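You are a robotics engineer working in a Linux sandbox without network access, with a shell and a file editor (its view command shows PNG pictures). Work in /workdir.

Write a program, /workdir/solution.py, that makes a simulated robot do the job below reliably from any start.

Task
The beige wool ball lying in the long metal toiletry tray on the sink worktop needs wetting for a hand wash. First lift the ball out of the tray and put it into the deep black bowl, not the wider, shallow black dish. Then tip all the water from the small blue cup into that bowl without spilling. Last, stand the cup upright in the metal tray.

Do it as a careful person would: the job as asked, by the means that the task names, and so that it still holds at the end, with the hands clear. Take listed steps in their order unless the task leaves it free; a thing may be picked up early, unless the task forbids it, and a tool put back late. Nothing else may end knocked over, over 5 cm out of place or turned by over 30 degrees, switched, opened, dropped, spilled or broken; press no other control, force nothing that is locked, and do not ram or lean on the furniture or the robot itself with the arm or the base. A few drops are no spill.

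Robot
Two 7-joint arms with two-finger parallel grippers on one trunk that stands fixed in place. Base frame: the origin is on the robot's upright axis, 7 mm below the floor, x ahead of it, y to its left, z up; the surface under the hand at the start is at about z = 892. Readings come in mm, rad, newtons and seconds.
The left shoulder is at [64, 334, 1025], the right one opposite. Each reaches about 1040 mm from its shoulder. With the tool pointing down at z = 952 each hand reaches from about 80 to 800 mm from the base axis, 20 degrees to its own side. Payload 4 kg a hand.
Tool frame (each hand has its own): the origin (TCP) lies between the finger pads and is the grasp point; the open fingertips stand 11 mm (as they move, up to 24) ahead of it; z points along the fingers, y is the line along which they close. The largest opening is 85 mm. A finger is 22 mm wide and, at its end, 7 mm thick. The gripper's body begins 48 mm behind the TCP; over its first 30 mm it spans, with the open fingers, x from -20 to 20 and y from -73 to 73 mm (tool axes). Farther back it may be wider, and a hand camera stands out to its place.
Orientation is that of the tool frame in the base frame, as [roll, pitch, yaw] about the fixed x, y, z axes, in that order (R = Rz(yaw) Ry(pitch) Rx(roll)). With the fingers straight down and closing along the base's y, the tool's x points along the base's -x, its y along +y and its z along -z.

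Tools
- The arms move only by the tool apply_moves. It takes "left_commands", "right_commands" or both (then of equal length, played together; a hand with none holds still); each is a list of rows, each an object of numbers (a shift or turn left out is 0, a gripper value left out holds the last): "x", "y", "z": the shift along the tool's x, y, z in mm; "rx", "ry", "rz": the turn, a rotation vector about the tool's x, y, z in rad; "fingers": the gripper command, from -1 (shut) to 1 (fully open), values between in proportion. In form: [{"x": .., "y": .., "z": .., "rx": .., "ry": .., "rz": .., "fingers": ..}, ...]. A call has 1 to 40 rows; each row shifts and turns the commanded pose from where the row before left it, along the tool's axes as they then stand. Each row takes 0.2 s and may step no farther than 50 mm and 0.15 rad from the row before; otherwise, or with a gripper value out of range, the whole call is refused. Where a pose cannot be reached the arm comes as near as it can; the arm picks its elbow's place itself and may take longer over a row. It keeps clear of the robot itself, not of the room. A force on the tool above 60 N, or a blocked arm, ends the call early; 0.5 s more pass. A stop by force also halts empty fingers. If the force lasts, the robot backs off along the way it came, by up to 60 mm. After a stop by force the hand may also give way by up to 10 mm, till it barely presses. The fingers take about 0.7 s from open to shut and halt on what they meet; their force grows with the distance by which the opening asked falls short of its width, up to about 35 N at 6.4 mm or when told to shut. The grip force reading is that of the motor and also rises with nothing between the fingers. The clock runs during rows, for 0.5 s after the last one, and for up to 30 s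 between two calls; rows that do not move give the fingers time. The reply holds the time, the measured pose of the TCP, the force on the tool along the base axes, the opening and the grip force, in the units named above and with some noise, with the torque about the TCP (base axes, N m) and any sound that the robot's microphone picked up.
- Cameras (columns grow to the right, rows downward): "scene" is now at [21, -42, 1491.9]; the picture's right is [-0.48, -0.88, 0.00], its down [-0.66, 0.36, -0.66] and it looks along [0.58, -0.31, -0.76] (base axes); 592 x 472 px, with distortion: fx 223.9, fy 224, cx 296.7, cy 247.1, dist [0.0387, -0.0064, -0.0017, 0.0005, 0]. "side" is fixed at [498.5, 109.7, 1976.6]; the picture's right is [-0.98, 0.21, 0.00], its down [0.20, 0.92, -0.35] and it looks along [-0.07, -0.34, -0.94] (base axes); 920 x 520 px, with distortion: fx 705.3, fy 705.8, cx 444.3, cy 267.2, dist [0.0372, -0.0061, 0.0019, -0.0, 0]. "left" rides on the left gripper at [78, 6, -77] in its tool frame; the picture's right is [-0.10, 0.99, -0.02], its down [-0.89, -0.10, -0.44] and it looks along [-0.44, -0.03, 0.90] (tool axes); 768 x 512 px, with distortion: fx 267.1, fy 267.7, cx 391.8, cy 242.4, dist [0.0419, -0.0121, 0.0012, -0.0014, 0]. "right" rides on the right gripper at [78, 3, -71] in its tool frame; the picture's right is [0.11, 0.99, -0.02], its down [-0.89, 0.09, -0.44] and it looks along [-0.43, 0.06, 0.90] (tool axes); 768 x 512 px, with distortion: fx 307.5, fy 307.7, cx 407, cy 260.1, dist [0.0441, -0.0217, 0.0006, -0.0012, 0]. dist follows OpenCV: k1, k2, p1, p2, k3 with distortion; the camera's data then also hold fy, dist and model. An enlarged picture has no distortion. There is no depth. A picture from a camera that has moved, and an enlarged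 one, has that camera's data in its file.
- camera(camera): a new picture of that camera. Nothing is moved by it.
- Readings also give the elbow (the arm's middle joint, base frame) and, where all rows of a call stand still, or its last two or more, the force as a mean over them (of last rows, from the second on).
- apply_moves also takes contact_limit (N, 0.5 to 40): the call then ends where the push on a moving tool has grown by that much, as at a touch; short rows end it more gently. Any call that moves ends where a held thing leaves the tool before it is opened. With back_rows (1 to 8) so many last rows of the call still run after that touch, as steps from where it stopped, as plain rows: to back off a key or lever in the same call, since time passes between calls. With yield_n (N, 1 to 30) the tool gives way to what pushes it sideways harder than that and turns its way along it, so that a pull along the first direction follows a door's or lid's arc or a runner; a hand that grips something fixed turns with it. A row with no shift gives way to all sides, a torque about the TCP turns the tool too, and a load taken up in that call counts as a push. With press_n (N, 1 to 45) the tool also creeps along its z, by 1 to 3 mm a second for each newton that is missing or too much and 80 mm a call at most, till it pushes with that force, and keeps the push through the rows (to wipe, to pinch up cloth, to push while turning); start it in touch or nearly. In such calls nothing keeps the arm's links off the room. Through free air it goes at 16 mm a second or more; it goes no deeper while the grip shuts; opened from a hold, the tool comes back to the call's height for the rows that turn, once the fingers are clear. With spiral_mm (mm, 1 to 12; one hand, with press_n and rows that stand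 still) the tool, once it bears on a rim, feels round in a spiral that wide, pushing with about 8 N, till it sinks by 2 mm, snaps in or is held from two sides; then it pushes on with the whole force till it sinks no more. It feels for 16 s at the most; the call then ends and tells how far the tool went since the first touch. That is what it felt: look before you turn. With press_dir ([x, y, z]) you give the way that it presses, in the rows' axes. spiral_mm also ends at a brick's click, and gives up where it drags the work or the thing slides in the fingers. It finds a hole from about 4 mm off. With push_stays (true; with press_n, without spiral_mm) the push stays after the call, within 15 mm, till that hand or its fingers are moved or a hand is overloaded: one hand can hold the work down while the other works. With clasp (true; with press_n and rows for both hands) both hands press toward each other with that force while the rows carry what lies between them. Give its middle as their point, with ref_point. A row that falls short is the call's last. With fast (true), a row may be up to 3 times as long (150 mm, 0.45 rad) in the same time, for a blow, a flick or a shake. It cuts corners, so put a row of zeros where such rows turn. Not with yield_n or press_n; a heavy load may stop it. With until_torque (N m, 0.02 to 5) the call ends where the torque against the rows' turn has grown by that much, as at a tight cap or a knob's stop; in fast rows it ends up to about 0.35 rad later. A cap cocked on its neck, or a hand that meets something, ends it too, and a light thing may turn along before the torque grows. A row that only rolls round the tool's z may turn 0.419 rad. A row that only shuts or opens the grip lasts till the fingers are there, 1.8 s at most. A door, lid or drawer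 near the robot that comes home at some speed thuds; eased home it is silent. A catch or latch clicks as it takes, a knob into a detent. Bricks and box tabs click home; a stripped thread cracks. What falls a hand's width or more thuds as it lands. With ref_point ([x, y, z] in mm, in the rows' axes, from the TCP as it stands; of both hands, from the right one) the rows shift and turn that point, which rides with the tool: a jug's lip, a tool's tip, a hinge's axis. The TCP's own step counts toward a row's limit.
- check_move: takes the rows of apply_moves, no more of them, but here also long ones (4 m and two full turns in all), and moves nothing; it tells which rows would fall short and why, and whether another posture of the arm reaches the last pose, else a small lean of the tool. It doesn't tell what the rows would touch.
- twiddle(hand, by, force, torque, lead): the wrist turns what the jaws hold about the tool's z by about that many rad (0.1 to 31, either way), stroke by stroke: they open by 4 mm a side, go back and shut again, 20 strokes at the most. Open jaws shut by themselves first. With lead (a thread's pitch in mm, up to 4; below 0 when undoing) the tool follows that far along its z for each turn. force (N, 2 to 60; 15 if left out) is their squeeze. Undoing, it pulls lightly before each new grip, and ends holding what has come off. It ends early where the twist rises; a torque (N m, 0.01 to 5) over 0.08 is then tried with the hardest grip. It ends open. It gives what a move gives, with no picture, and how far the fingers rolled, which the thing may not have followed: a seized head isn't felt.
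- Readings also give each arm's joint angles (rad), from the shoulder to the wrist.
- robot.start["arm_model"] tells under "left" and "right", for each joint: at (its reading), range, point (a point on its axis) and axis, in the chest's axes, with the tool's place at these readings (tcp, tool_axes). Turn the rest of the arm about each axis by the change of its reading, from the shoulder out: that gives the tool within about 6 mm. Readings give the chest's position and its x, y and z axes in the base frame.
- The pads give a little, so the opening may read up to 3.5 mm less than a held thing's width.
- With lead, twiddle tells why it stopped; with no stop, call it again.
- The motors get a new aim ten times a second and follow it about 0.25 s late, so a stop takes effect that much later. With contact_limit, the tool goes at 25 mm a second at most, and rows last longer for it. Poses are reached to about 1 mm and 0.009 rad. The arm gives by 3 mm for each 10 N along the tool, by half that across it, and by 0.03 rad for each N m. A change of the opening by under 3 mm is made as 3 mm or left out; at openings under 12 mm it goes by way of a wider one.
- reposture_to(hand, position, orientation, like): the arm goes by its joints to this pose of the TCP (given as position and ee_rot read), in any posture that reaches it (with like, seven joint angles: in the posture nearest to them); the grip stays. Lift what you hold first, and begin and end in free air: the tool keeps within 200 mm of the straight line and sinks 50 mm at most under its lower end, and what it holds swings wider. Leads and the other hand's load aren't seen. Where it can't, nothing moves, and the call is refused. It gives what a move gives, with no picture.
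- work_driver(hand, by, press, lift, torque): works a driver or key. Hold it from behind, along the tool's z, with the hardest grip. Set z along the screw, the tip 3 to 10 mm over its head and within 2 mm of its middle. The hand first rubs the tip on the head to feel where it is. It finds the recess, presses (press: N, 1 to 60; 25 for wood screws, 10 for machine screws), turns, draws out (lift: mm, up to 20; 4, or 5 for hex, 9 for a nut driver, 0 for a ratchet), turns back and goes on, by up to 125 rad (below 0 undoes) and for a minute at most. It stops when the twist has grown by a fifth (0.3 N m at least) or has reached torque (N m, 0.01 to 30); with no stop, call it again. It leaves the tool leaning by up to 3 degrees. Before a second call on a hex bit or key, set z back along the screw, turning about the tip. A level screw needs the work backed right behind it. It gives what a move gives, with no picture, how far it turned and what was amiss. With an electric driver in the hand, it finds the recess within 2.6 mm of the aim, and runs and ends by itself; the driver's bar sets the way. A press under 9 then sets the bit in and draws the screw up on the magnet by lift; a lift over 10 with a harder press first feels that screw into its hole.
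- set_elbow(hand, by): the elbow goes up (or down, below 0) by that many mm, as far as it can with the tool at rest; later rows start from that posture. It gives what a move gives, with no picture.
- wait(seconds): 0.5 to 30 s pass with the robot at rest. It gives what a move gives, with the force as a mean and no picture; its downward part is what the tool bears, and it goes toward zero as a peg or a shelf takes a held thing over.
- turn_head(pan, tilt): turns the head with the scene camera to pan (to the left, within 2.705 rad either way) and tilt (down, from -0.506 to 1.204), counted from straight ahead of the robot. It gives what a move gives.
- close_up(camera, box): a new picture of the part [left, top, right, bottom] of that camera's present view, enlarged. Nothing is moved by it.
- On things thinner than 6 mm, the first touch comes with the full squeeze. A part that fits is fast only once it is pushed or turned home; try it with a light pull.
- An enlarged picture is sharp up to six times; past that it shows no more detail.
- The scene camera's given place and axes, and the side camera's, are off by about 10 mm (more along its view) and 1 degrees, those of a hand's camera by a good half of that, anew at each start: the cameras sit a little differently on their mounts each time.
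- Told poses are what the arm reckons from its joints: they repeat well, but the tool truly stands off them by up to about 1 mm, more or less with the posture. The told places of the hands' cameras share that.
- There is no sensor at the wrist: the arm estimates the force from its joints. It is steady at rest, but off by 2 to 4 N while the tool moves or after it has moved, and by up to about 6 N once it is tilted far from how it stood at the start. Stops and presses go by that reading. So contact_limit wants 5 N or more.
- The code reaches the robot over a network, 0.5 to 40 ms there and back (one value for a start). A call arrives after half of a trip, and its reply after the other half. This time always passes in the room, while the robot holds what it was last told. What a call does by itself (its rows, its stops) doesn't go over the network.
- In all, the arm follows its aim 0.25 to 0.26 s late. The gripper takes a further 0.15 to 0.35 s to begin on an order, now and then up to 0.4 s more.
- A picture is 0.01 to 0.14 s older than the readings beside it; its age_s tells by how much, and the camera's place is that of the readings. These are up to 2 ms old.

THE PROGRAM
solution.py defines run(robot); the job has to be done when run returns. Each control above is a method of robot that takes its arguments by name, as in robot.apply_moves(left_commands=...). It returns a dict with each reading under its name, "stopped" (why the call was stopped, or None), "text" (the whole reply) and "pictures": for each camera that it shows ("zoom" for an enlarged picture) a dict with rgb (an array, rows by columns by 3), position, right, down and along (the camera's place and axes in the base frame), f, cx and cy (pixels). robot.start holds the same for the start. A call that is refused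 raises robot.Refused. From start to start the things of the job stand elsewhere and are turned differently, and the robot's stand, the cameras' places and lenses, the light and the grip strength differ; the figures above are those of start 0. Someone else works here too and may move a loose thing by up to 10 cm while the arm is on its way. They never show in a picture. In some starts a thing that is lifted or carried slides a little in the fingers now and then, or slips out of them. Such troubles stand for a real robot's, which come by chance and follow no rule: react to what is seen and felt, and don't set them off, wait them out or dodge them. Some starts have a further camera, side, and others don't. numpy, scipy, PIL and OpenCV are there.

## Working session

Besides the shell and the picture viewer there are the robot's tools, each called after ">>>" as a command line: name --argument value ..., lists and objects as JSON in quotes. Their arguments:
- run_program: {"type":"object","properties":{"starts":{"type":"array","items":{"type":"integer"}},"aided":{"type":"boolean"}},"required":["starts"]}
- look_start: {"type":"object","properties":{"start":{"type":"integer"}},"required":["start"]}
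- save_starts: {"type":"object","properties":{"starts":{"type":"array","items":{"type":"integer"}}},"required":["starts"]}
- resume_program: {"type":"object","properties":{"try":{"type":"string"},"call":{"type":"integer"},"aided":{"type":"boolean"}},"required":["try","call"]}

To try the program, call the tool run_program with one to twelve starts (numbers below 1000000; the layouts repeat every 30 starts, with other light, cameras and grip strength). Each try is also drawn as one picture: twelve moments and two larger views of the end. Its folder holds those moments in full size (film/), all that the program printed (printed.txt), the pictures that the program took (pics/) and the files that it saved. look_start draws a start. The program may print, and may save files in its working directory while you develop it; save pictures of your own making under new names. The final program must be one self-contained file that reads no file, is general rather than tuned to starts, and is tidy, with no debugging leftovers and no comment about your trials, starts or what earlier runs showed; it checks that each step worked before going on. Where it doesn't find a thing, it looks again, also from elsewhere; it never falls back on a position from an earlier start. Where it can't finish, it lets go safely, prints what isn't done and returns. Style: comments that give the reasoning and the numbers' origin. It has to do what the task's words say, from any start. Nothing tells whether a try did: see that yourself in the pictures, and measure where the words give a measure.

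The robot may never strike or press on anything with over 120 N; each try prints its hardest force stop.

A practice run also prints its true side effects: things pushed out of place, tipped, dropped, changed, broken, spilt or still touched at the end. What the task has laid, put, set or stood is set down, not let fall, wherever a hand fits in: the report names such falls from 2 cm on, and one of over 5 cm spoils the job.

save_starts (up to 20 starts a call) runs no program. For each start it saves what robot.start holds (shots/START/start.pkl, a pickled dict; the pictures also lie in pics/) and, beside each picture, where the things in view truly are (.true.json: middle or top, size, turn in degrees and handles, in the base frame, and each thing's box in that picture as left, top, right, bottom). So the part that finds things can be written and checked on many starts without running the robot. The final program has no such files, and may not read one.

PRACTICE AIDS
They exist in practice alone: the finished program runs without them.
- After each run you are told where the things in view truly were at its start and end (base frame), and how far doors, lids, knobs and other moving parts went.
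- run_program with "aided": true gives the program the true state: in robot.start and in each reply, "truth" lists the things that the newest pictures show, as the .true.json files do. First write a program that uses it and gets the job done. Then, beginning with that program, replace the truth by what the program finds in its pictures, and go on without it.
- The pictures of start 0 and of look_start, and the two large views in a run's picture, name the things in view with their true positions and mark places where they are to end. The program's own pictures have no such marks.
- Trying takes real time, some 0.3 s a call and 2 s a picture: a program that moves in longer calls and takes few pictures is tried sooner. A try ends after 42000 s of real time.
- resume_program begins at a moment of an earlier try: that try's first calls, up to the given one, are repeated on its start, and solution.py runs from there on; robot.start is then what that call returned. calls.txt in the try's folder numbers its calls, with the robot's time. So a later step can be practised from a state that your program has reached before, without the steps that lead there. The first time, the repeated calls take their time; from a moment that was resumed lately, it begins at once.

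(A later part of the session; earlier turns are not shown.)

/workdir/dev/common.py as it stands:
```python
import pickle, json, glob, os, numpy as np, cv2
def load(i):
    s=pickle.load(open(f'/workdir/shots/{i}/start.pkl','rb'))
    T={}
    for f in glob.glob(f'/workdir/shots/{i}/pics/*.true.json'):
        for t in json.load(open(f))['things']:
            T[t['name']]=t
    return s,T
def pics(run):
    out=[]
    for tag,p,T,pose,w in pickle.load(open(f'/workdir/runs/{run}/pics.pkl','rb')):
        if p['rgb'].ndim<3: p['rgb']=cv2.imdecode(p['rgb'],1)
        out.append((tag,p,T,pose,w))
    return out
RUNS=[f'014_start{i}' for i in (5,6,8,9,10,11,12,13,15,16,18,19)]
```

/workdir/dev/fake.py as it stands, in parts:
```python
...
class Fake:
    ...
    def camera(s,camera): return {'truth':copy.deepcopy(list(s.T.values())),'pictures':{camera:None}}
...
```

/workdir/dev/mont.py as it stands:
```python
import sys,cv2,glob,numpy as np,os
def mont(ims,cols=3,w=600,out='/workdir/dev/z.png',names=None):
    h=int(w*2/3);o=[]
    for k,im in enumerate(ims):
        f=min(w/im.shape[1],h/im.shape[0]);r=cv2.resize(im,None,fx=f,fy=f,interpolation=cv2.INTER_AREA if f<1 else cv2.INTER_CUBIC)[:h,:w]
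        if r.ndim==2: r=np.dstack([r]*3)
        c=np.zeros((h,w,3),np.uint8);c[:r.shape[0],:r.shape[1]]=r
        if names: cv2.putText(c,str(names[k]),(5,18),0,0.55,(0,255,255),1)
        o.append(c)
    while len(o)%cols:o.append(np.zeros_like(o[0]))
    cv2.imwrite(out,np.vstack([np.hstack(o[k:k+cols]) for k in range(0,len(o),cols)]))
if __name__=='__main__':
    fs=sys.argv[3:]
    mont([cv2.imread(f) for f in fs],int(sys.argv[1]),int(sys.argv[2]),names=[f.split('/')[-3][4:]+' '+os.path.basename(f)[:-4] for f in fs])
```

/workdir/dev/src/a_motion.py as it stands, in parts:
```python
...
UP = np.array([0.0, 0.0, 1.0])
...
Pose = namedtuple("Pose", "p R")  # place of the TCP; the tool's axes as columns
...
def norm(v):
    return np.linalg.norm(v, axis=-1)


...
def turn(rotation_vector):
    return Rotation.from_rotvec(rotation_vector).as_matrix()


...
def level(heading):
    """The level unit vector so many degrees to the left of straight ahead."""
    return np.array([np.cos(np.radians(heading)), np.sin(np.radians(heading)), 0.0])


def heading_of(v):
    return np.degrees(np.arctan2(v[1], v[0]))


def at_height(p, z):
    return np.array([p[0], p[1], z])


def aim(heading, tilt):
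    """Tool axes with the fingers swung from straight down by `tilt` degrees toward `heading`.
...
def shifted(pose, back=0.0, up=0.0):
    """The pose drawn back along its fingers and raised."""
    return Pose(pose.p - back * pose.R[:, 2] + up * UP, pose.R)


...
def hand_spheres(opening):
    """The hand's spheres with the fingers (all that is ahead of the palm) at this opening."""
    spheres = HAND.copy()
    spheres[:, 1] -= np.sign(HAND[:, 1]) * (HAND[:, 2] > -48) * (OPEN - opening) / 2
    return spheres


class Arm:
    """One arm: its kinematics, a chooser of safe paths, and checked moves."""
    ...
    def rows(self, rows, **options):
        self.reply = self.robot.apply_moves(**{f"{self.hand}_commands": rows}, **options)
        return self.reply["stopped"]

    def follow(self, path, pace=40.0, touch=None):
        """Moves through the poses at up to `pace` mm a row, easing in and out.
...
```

View /workdir/dev/z.png

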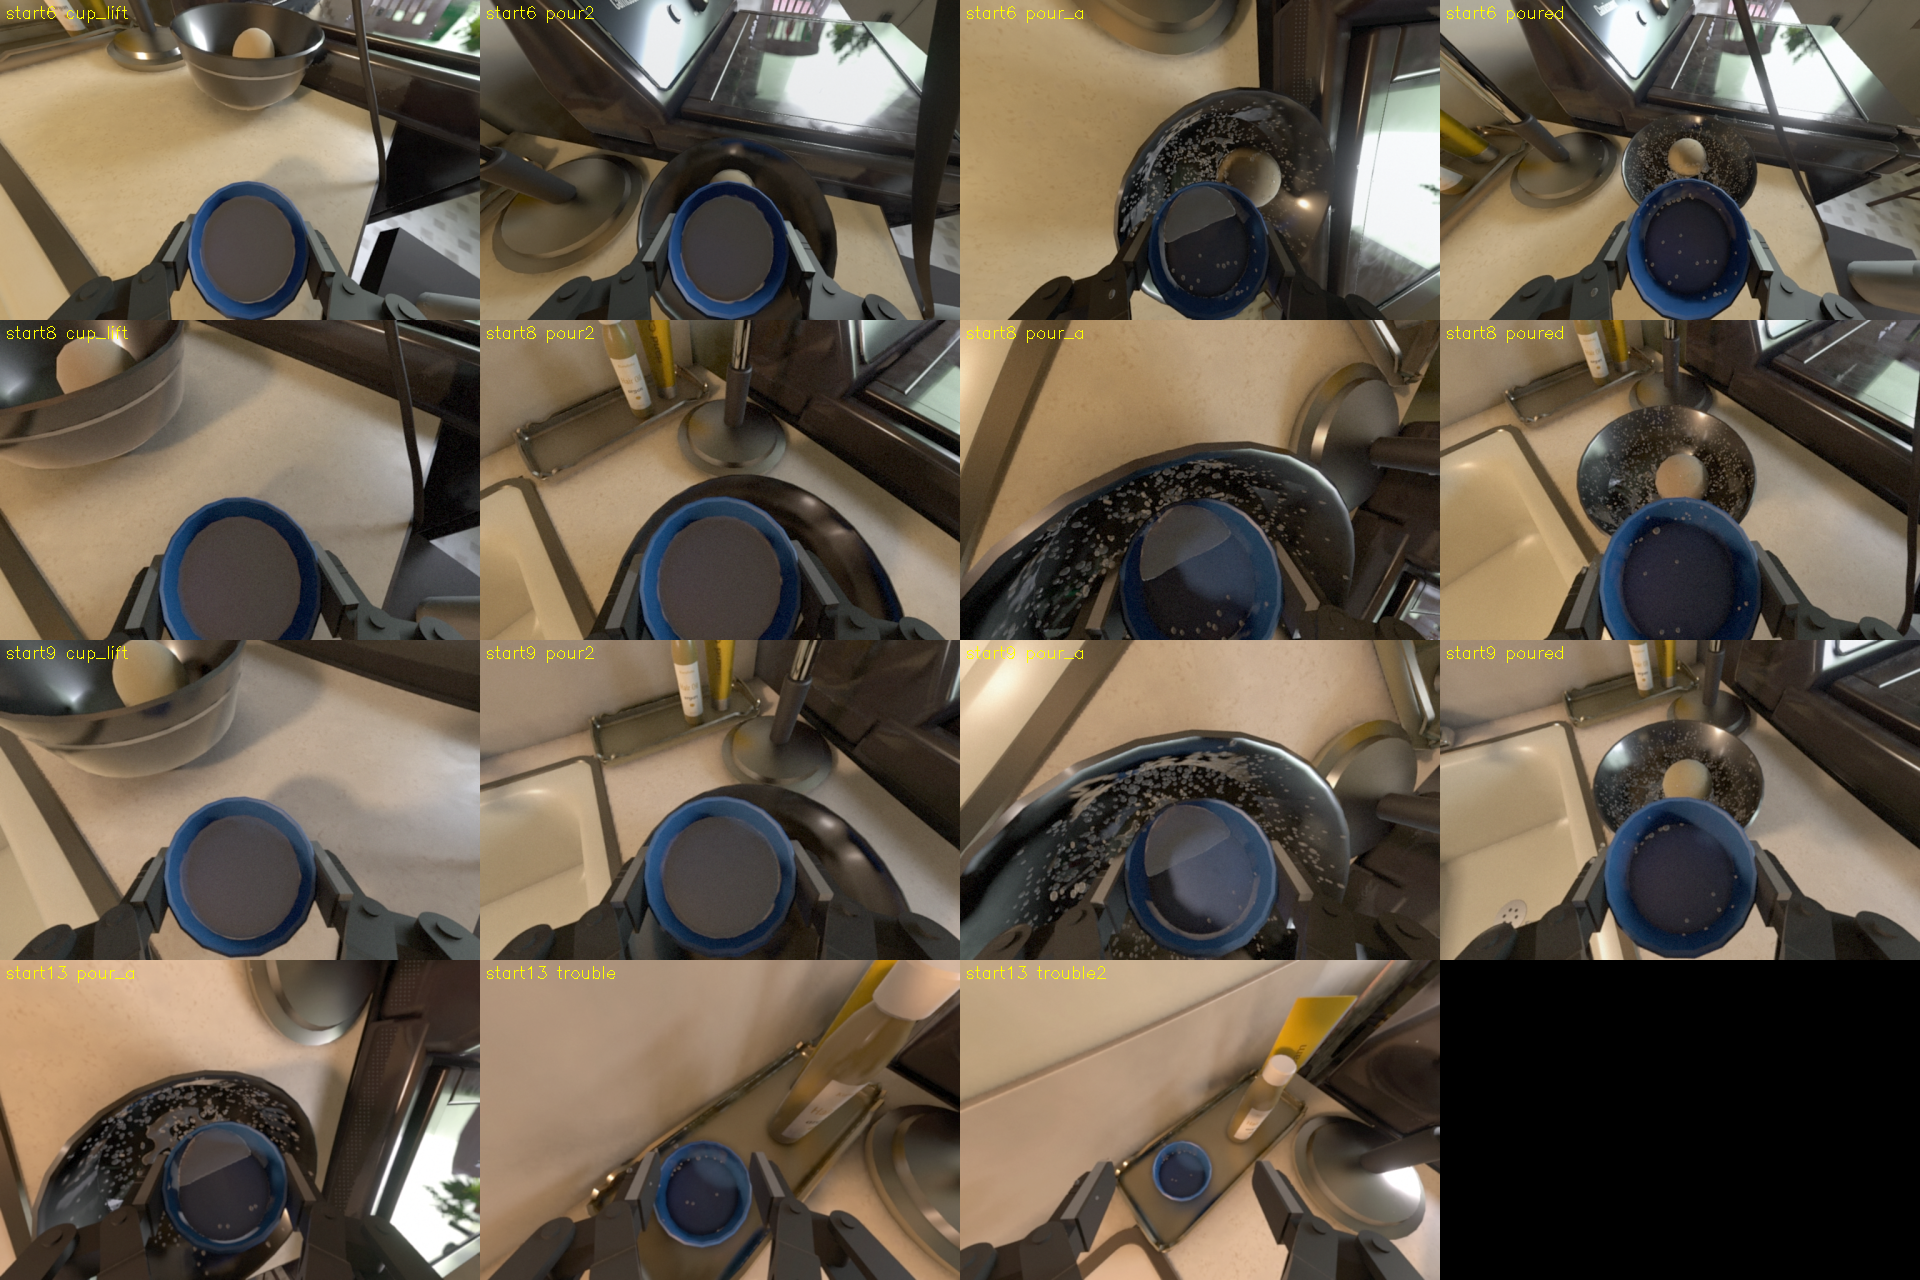

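```bash
cd /workdir; ls runs/014_start8/film; cat dev/drops.py; sed -n 40,56p runs/014_start8/calls.txt
```

```text
00_0s.png
01_14s.png
02_20s.png
03_25s.png
04_36s.png
05_42s.png
06_55s.png
07_63s.png
08_77s.png
09_93s.png
10_100s.png
11_107s.png
import sys,glob,cv2,numpy as np
d=glob.glob(f'/workdir/runs/{sys.argv[1]}*')[0]
f=sorted(glob.glob(d+'/pics/*zoom.png'))[-2:];a,b=[cv2.imread(x) for x in f]
def hp(i):
    g=np.sqrt(cv2.cvtColor(i,6).astype('f4')+10);return cv2.GaussianBlur(g,(0,0),1)-cv2.GaussianBlur(g,(0,0),4)
df=np.abs(hp(b)-hp(a))
r=sorted(glob.glob(d+'/pics/*right.png'))[-2];r=cv2.imread(r);r=cv2.resize((255*(r/255.)**0.7).astype('uint8'),(777,b.shape[0]))
cv2.imwrite('/workdir/dev/z.png',np.hstack([r,np.dstack([np.clip(df*900-40,0,255).astype('uint8')]*3)]))
40 56.9 s apply_moves
41 56.9 s camera
42 58.7 s apply_moves
43 58.7 s camera
44 63.1 s apply_moves
45 63.1 s camera
46 66.3 s apply_moves
47 66.3 s camera
48 68.2 s apply_moves
49 76.8 s apply_moves
50 77.9 s apply_moves
51 77.9 s camera
52 84.2 s apply_moves
53 85.7 s apply_moves
54 85.7 s camera
55 93.3 s apply_moves
56 93.3 s camera
```

View /workdir/runs/014_start8/film.png

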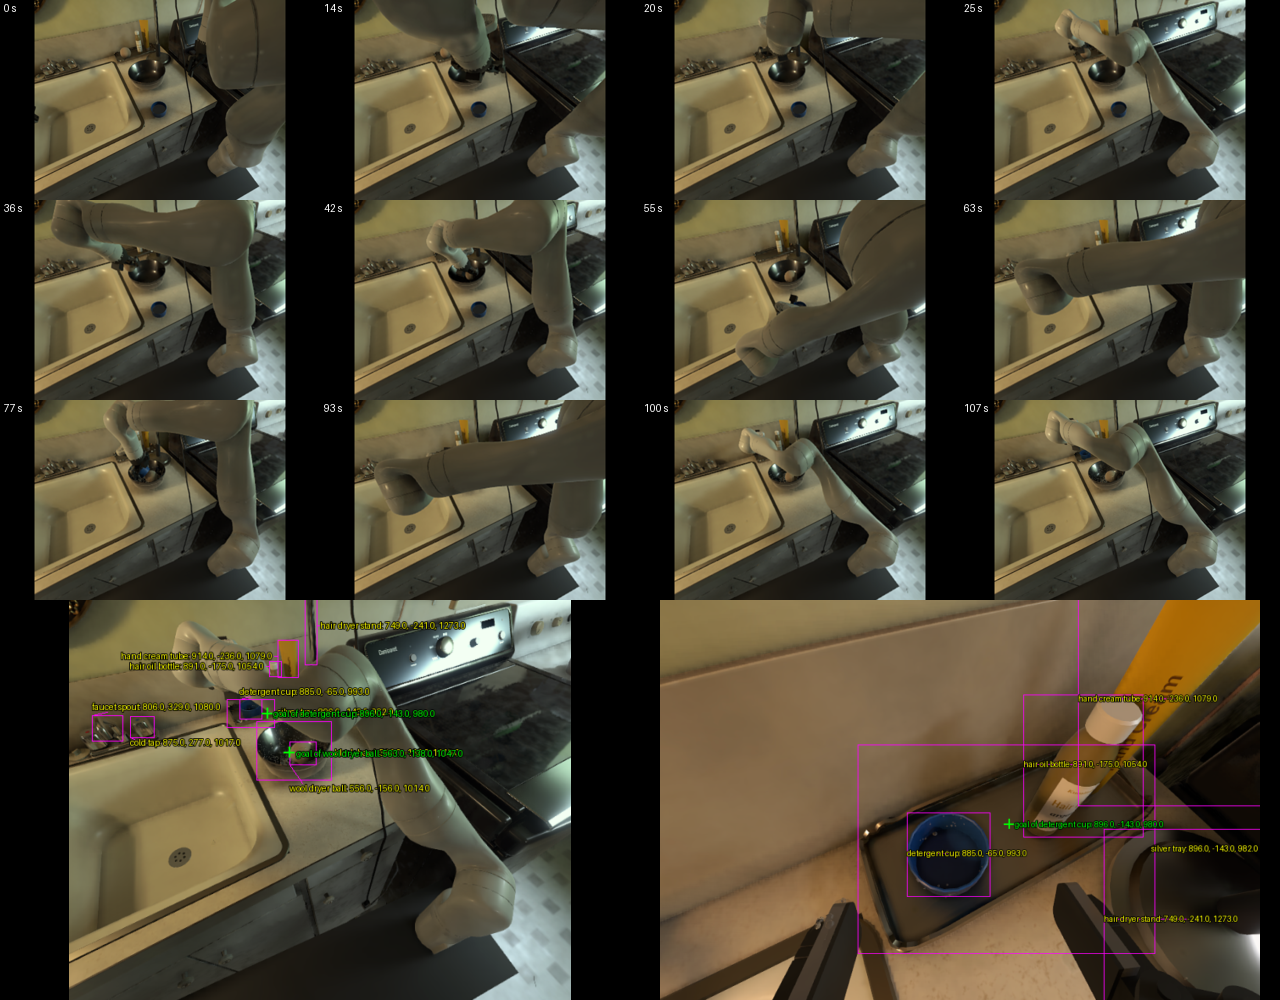

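```bash
cd /workdir/dev; cat >> common.py <<'E'
def proj(p,P):
    R=np.array([p['right'],p['down'],p['along']]);K=np.array([[p['f'],0,p['cx']],[0,p.get('fy',p['f']),p['cy']],[0,0,1]])
    return cv2.projectPoints((np.reshape(P,(-1,3))-p['position'])@R.T,np.zeros(3),np.zeros(3),K,np.array(p.get('dist',[0]*5),float))[0][:,0]
def show(rgb,g=0.7): return np.ascontiguousarray(((rgb[...,::-1]/255.)**g*255).astype(np.uint8))
def crop(im,c,w): return cv2.getRectSubPix(im,(int(w),int(w*2/3)),tuple(map(float,c)))
BALL,BOWL,CUP,TRAY='wool dryer ball','black bowl','detergent cup','silver tray'
E
python3 - <<'E'
from common import *
from mont import mont
ims=[];n=[]
for r in RUNS:
    tag,p,T,pose,w=pics(r)[-1]
    ims.append(crop(show(p['rgb']),proj(p,T[CUP]['centre'])[0],200));n.append(r[4:]+' '+tag)
mont(ims,4,400,names=n)
E
```

```text
(no output)
```

View /workdir/dev/z.png

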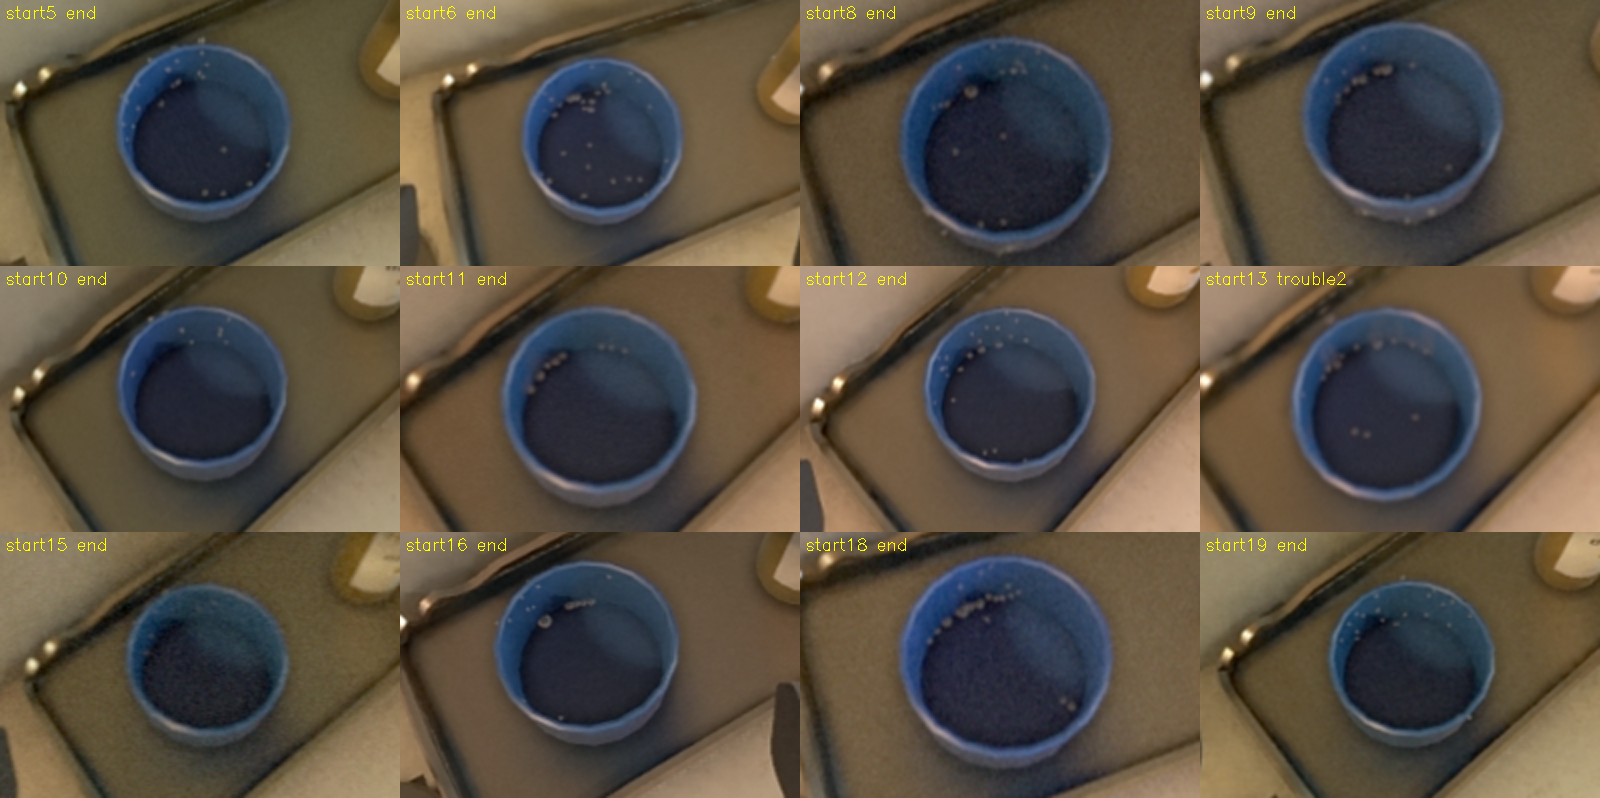

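```bash
cd /workdir/dev; cat > src/pourtest.py <<'E'
np.set_printoptions(precision=1,suppress=True,linewidth=200)
PROFILE=np.array([(0,0.05),(0.5,0.05),(0.72,0.2),(0.87,0.5),(0.97,0.92),(1.03,0.92),(1.6,0.1)])
def dev(*a):pass
def run(robot):
    arm=Arm(robot,'right');p0=arm.pose
    T={t['name']:t for t in robot.camera(camera='side')['truth']};T.update({t['name']:t for t in robot.camera(camera='right')['truth']})
    C=lambda n:np.array(T[n]['centre'])
    BALL,BOWL,CUP='wool dryer ball','black bowl','detergent cup'
    top,brim=T[BOWL]['foot_top_z'];RB=np.mean(T[BOWL]['size'][:2])/2;rb=T[BALL]['size'][0]/2;rc=np.mean(T[CUP]['size'][:2])/2;hc=0.89*rc
    b=at_height(C(BOWL),brim)
    def shots():
        for cam in ('side','scene'):
            p=robot.camera(camera=cam)['pictures'][cam];v=np.array([p['right'],p['down'],p['along']])@(C(BOWL)-p['position']);u=v[:2]/v[2]*p['f']+[p['cx'],p['cy']];w=300*p['f']/v[2]
            robot.close_up(camera=cam,box=[int(x) for x in (u[0]-w,u[1]-w*.75,u[0]+w,u[1]+w*.75)])
        return robot.camera(camera='right')
    away=Pose(at_height(b,brim+110)-260*level(-80),aim(-60,TILT))
    g=arm.pose;axis=g.R.T@UP;rim=g.R.T@(C(CUP)+hc/2*UP-g.p);rim[1]=0
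    arm.follow([Pose(at_height(p0.p,brim+hc+15),p0.R),away],15);arm.rows([{}]*3);shots()
    ring=np.array([level(a) for a in range(0,360,20)])*(rc-1)@g.R+rim
    body=np.vstack([hand_spheres(2*rc),np.c_[np.vstack([ring-2*axis,ring-(hc-2)*axis]),[2]*36]]);mid=rim-hc/2*axis
    spots=np.array([at_height(b,0)+s*RB*level(a) for s in (0.1,0.2,0.3,0.4) for a in range(0,360,30)])
    h=H
    R0=aim(h,TILT);d=level(h+PHI);lip=rim+rc*R0.T@d
    Rs=turn(np.cross(UP,d)*np.radians(np.arange(0,AMAX+1,5))[:,None])@R0
    Rs=turn(UP*np.radians(h-heading_of(Rs[:,:,2].T))[:,None])@Rs
    P=((body[:,:3]-mid)@Rs.swapaxes(1,2))+spots[:,None,None];r=body[:,3]+6
    rr=norm((P-b)[...,:2]);rr=np.clip(RB,rr-r,rr+r)
    need=top+np.interp(rr/RB,*PROFILE.T)*RB+r
    e=(r+rb)**2-norm((P-C(BALL))[...,:2])**2
    need=np.maximum(need,np.where(e>0,C(BALL)[2]+np.sqrt(np.abs(e)),0))
    M=spots[:,None]+(need-P[...,2]).max(-1)[...,None]*UP
    L=M+Rs@(lip-mid)
    fall=L[:,4:12,2].mean(1)-b[2]
    wall=(RB-norm((L[:,3:]-b)[...,:2])).min(1);free=(norm((L[:,3:13]-C(BALL))[...,:2])-rb).min(1)
    cost=fall/10+(np.maximum(0,WALL-wall)/10)**2+(np.maximum(0,15-free)/10)**2
    i=cost.argmin();L=L[i]
    print((L[:,2]-brim).round(),RB-norm((L-C(BOWL))[:,:2]).round(),(norm((L-C(BALL))[:,:2])-rb).round(),sep='\n')
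    path=[Pose(m-R@mid,R) for m,R in zip(M[i],Rs)]
    over=Pose(at_height(path[0].p,brim+hc+15),path[0].R)
    arm.follow([over],15);arm.follow(path[:1],10)
    for a,e,pace in STAGES:
        arm.follow(path[a:e],pace);robot.camera(camera='right')
    arm.rows([{}]*5)
    arm.follow([shifted(p,0,15) for p in path[::-1]]+[over],40)
    arm.follow([away]);arm.rows([{}]*3);T={t['name']:t for t in shots()['truth']}
E
cat > pt.sh <<'E'
#!/bin/bash
cd /workdir/dev; (cat src/a_motion.py src/pourtest.py; echo "H=-30;PHI=25;TILT=55;AMAX=120;WALL=35;STAGES=[(1,11,12),(11,99,25)]"; echo "$1") > ../solution.py
E
chmod +x pt.sh; ./pt.sh ""
cat > drops.py <<'E'
import sys,glob,cv2,numpy as np
from mont import mont
ims=[]
def hp(i):
    g=np.sqrt(cv2.cvtColor(i,6).astype('f4')+10);return cv2.GaussianBlur(g,(0,0),1)-cv2.GaussianBlur(g,(0,0),4)
G=lambda r:(255*(r/255.)**0.7).astype('uint8')
for n in sys.argv[1:]:
    d=glob.glob(f'/workdir/runs/{n}*')[0]
    z=[cv2.imread(x) for x in sorted(glob.glob(d+'/pics/*zoom.png'))[-4:]]
    ims+=[np.clip(np.abs(hp(z[2])-hp(z[0]))*900-60,0,255).astype('uint8'),G(z[2])]
mont(ims,2,800)
E
```

```text
(no output)
```

>>> resume_program --try "014_start8" --call 43 --aided true

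```text
start 8: the program crashed; ended at 65 s after 3 calls; force stops 0; side effects: detergent cup is still touched; picture: runs/015_start8/film.png
truly, at the start (base frame, mm): wool dryer ball middle [873.0, -67.0, 1013.0], turned 66.0 degrees; black bowl middle [563.0, -138.0, 1018.0], turned -174.0 degrees; detergent cup middle [347.0, -124.0, 989.0], turned 165.0 degrees; silver tray middle [896.0, -143.0, 982.0], turned -173.0 degrees; hair dryer cord middle [397.0, -284.0, 999.0]; hair drawer middle [491.0, -201.0, 835.0], slid to 0.0 (shut 0.0, open 393.0); hair dryer stand middle [749.0, -241.0, 1273.0], turned -174.0 degrees; faucet spout middle [806.0, 329.0, 1080.0], turned to 0.0 degrees (shut -40.0, open 40.0)
truly, at the end (base frame, mm): wool dryer ball middle [558.0, -154.0, 1014.0], turned 40.0 degrees; black bowl middle [563.0, -138.0, 1018.0], turned -174.0 degrees; detergent cup middle [476.0, 55.0, 1148.0], turned 151.0 degrees; silver tray middle [896.0, -143.0, 982.0], turned -173.0 degrees; hair dryer cord middle [397.0, -284.0, 999.0]; hair drawer middle [491.0, -201.0, 835.0], slid to 0.0 (shut 0.0, open 393.0); hair dryer stand middle [749.0, -241.0, 1273.0], turned -174.0 degrees; faucet spout middle [806.0, 329.0, 1080.0], turned to 0.0 degrees (shut -40.0, open 40.0)
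truly, parts that move: hair drawer slides from 0 (shut) to 393 (open) mm: 0 at the start, 0 to 0 on the way, 0 at the end; faucet spout turns from -40 (shut) to 40 (open) degrees: 0 at the start, 0 to 0 on the way, 0 at the end; cold tap turns from 0 (shut) to 120 (open) degrees: 0 at the start, 0 to 0 on the way, 0 at the end
Traceback (most recent call last):
  File "solution.py", line 269, in run
    arm.follow([Pose(at_height(p0.p,brim+hc+15),p0.R),away],15);arm.rows([{}]*3);shots()
    ~~~~~~~~~~^^^^^^^^^^^^^^^^^^^^^^^^^^^^^^^^^^^^^^^^^^^^^^^^^
  File "solution.py", line 229, in follow
    raise Trouble("the arm fell short of its aim")
<run_path>.Trouble: the arm fell short of its aim
```

```bash
cd /workdir/dev; ./pt.sh "STAGES=[(1,4,12),(4,13,3),(13,99,12)]"
```

```text
(no output)
```

>>> resume_program --try "014_start8" --call 43 --aided true

```text
start 8: the program crashed; ended at 65 s after 3 calls; force stops 0; side effects: detergent cup is still touched; picture: runs/016_start8/film.png
truly, at the start (base frame, mm): wool dryer ball middle [873.0, -67.0, 1013.0], turned 66.0 degrees; black bowl middle [563.0, -138.0, 1018.0], turned -174.0 degrees; detergent cup middle [347.0, -124.0, 989.0], turned 165.0 degrees; silver tray middle [896.0, -143.0, 982.0], turned -173.0 degrees; hair dryer cord middle [397.0, -284.0, 999.0]; hair drawer middle [491.0, -201.0, 835.0], slid to 0.0 (shut 0.0, open 393.0); hair dryer stand middle [749.0, -241.0, 1273.0], turned -174.0 degrees; faucet spout middle [806.0, 329.0, 1080.0], turned to 0.0 degrees (shut -40.0, open 40.0)
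truly, at the end (base frame, mm): wool dryer ball middle [558.0, -154.0, 1014.0], turned 40.0 degrees; black bowl middle [563.0, -138.0, 1018.0], turned -174.0 degrees; detergent cup middle [476.0, 56.0, 1148.0], turned 156.0 degrees; silver tray middle [896.0, -143.0, 982.0], turned -173.0 degrees; hair dryer cord middle [397.0, -284.0, 999.0]; hair drawer middle [491.0, -201.0, 835.0], slid to 0.0 (shut 0.0, open 393.0); hair dryer stand middle [749.0, -241.0, 1273.0], turned -174.0 degrees; faucet spout middle [806.0, 329.0, 1080.0], turned to 0.0 degrees (shut -40.0, open 40.0)
truly, parts that move: hair drawer slides from 0 (shut) to 393 (open) mm: 0 at the start, 0 to 0 on the way, 0 at the end; faucet spout turns from -40 (shut) to 40 (open) degrees: 0 at the start, 0 to 0 on the way, 0 at the end
Traceback (most recent call last):
  File "solution.py", line 269, in run
    arm.follow([Pose(at_height(p0.p,brim+hc+15),p0.R),away],15);arm.rows([{}]*3);shots()
    ~~~~~~~~~~^^^^^^^^^^^^^^^^^^^^^^^^^^^^^^^^^^^^^^^^^^^^^^^^^
  File "solution.py", line 229, in follow
    raise Trouble("the arm fell short of its aim")
<run_path>.Trouble: the arm fell short of its aim
```

```bash
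cd /workdir/dev; python3 drops.py 015 016
```

```text
Traceback (most recent call last):
  File "/workdir/dev/drops.py", line 10, in <module>
    ims+=[np.clip(np.abs(hp(z[2])-hp(z[0]))*900-60,0,255).astype('uint8'),G(z[2])]
                            ~^^^
IndexError: list index out of range
```

View /workdir/dev/z.png

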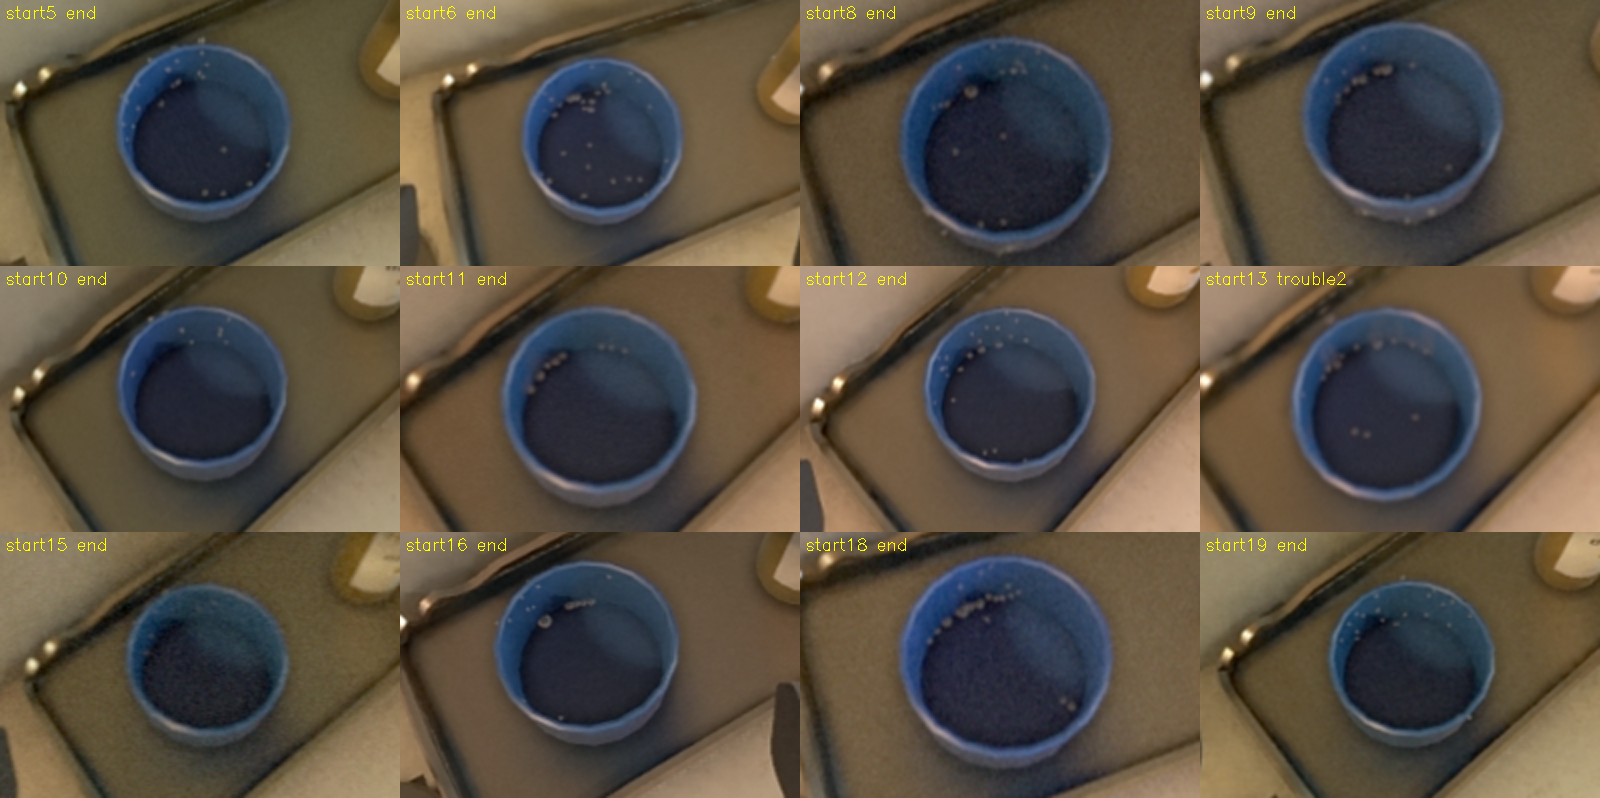

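```bash
cd /workdir/dev; sed -i 's/away=Pose(at_height(b,brim+110)-260\*level(-80),aim(-60,TILT))/away=Pose(np.array([400,-20,brim+60]),aim(-30,TILT))/' src/pourtest.py; ./pt.sh ""
```

```text
(no output)
```

>>> resume_program --try "014_start8" --call 43 --aided true

```text
start 8: the program ran to its end; ended at 98 s after 25 calls; force stops 0; side effects: detergent cup is still touched; something was spilt; picture: runs/017_start8/film.png
truly, at the start (base frame, mm): wool dryer ball middle [873.0, -67.0, 1013.0], turned 66.0 degrees; black bowl middle [563.0, -138.0, 1018.0], turned -174.0 degrees; detergent cup middle [347.0, -124.0, 989.0], turned 165.0 degrees; silver tray middle [896.0, -143.0, 982.0], turned -173.0 degrees; hair dryer cord middle [397.0, -284.0, 999.0]; hair drawer middle [491.0, -201.0, 835.0], slid to 0.0 (shut 0.0, open 393.0); hair dryer stand middle [749.0, -241.0, 1273.0], turned -174.0 degrees; faucet spout middle [806.0, 329.0, 1080.0], turned to 0.0 degrees (shut -40.0, open 40.0)
truly, at the end (base frame, mm): wool dryer ball middle [556.0, -157.0, 1014.0], turned 41.0 degrees; black bowl middle [563.0, -138.0, 1018.0], turned -174.0 degrees; detergent cup middle [404.0, -23.0, 1113.0], turned -178.0 degrees; silver tray middle [896.0, -143.0, 982.0], turned -173.0 degrees; hair dryer cord middle [397.0, -284.0, 999.0]; hair drawer middle [491.0, -201.0, 835.0], slid to 0.0 (shut 0.0, open 393.0); hair dryer stand middle [749.0, -241.0, 1273.0], turned -174.0 degrees
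truly, parts that move: hair drawer slides from 0 (shut) to 393 (open) mm: 0 at the start, 0 to 0 on the way, 0 at the end; faucet spout turns from -40 (shut) to 40 (open) degrees: 0 at the start, 0 to 0 on the way, 0 at the end
[ 26.  21.  15.  10.   4.  -2.  -9. -16. -22. -35. -40. -31. -17. -11.  -9. -10. -12. -14. -17. -18. -17.  -6.   6.  17.  29.]
[35.2 33.2 32.2 31.2 30.2 29.2 29.2 29.2 30.2 31.2 34.2 37.2 42.2 46.2 51.2 55.2 58.2 61.2 64.2 66.2 68.2 68.2 69.2 68.2 68.2]
[36. 38. 39. 41. 42. 43. 44. 45. 45. 45. 43. 40. 36. 32. 27. 23. 20. 17. 14. 12. 10.  8.  7.  7.  7.]
```

```bash
cd /workdir/dev; ./pt.sh "STAGES=[(1,4,12),(4,13,3),(13,99,12)]"
```

```text
(no output)
```

>>> resume_program --try "014_start8" --call 43 --aided true

```text
start 8: the program ran to its end; ended at 134 s after 31 calls; force stops 0; side effects: spilled 4 ml or g; detergent cup is still touched; something was spilt; picture: runs/018_start8/film.png
truly, at the start (base frame, mm): wool dryer ball middle [873.0, -67.0, 1013.0], turned 66.0 degrees; black bowl middle [563.0, -138.0, 1018.0], turned -174.0 degrees; detergent cup middle [347.0, -124.0, 989.0], turned 165.0 degrees; silver tray middle [896.0, -143.0, 982.0], turned -173.0 degrees; hair dryer cord middle [397.0, -284.0, 999.0]; hair drawer middle [491.0, -201.0, 835.0], slid to 0.0 (shut 0.0, open 393.0); hair dryer stand middle [749.0, -241.0, 1273.0], turned -174.0 degrees; faucet spout middle [806.0, 329.0, 1080.0], turned to 0.0 degrees (shut -40.0, open 40.0)
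truly, at the end (base frame, mm): wool dryer ball middle [555.0, -157.0, 1014.0], turned 41.0 degrees; black bowl middle [563.0, -138.0, 1018.0], turned -174.0 degrees; detergent cup middle [402.0, -23.0, 1113.0], turned -180.0 degrees; silver tray middle [896.0, -143.0, 982.0], turned -173.0 degrees; hair dryer cord middle [397.0, -284.0, 999.0]; hair drawer middle [491.0, -201.0, 835.0], slid to 0.0 (shut 0.0, open 393.0); hair dryer stand middle [749.0, -241.0, 1273.0], turned -174.0 degrees
truly, parts that move: hair drawer slides from 0 (shut) to 393 (open) mm: 0 at the start, 0 to 0 on the way, 0 at the end; faucet spout turns from -40 (shut) to 40 (open) degrees: 0 at the start, 0 to 0 on the way, 0 at the end
[ 26.  21.  15.  10.   4.  -2.  -9. -16. -22. -35. -40. -31. -17. -11.  -9. -10. -12. -14. -17. -18. -17.  -6.   6.  17.  29.]
[35.2 33.2 32.2 31.2 30.2 29.2 29.2 29.2 30.2 31.2 34.2 37.2 42.2 46.2 51.2 55.2 58.2 61.2 64.2 66.2 68.2 68.2 69.2 68.2 68.2]
[36. 38. 39. 41. 42. 43. 44. 45. 45. 45. 43. 40. 36. 32. 27. 23. 20. 17. 14. 12. 10.  8.  7.  7.  7.]
```

```bash
cd /workdir/dev; rm z.png; python3 drops.py 017 018
```

```text
(no output)
```

View /workdir/dev/z.png

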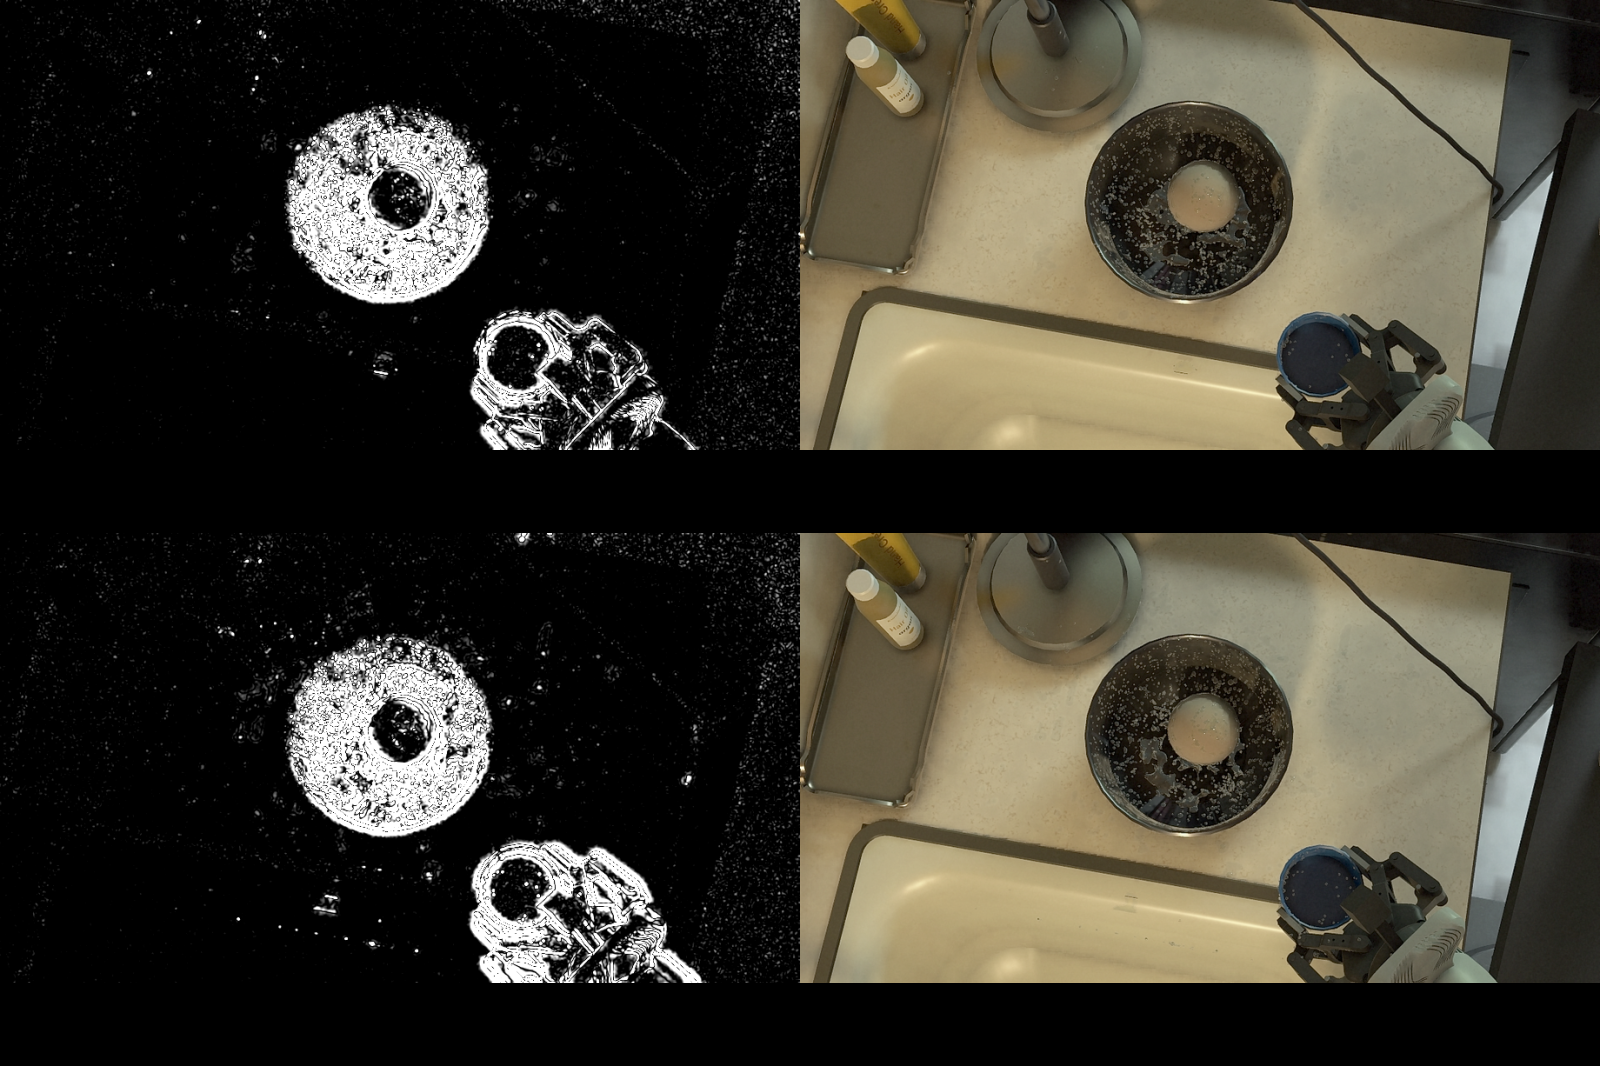

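```bash
cd /workdir/dev; python3 - <<'E'
from common import *
from mont import mont
ims=[];n=[]
for r in RUNS:
    for tag,p,T,pose,w in pics(r):
        if tag=='poured':
            ims.append(crop(show(p['rgb']),proj(p,T[BOWL]['centre'])[0]-[0,20],300));n.append(r[4:]+' '+tag)
for d in ('017_start8','011_start0'):
    z=sorted(glob.glob(f'../runs/{d}/pics/*zoom.png'))
    for f in z[-2:]:
        im=cv2.imread(f);ims.append(crop(show(im[...,::-1]),(im.shape[1]/2,im.shape[0]/2),400));n.append(d+f[-12:])
mont(ims,4,480,names=n)
E
for d in ../runs/01[34]*; do echo $d $(stat -c %y $d/printed.txt | cut -c12-19); done
```

```text
../runs/013_start2 20:09:18
../runs/013_start3 20:14:13
../runs/013_start4 20:09:07
../runs/013_start7 20:09:47
../runs/014_start10 20:36:21
../runs/014_start11 20:53:59
../runs/014_start12 20:48:54
../runs/014_start13 20:50:55
../runs/014_start15 20:35:22
../runs/014_start16 20:51:10
../runs/014_start18 20:48:51
../runs/014_start19 20:38:45
../runs/014_start5 20:41:02
../runs/014_start6 20:55:06
../runs/014_start8 20:53:41
../runs/014_start9 20:57:00
```

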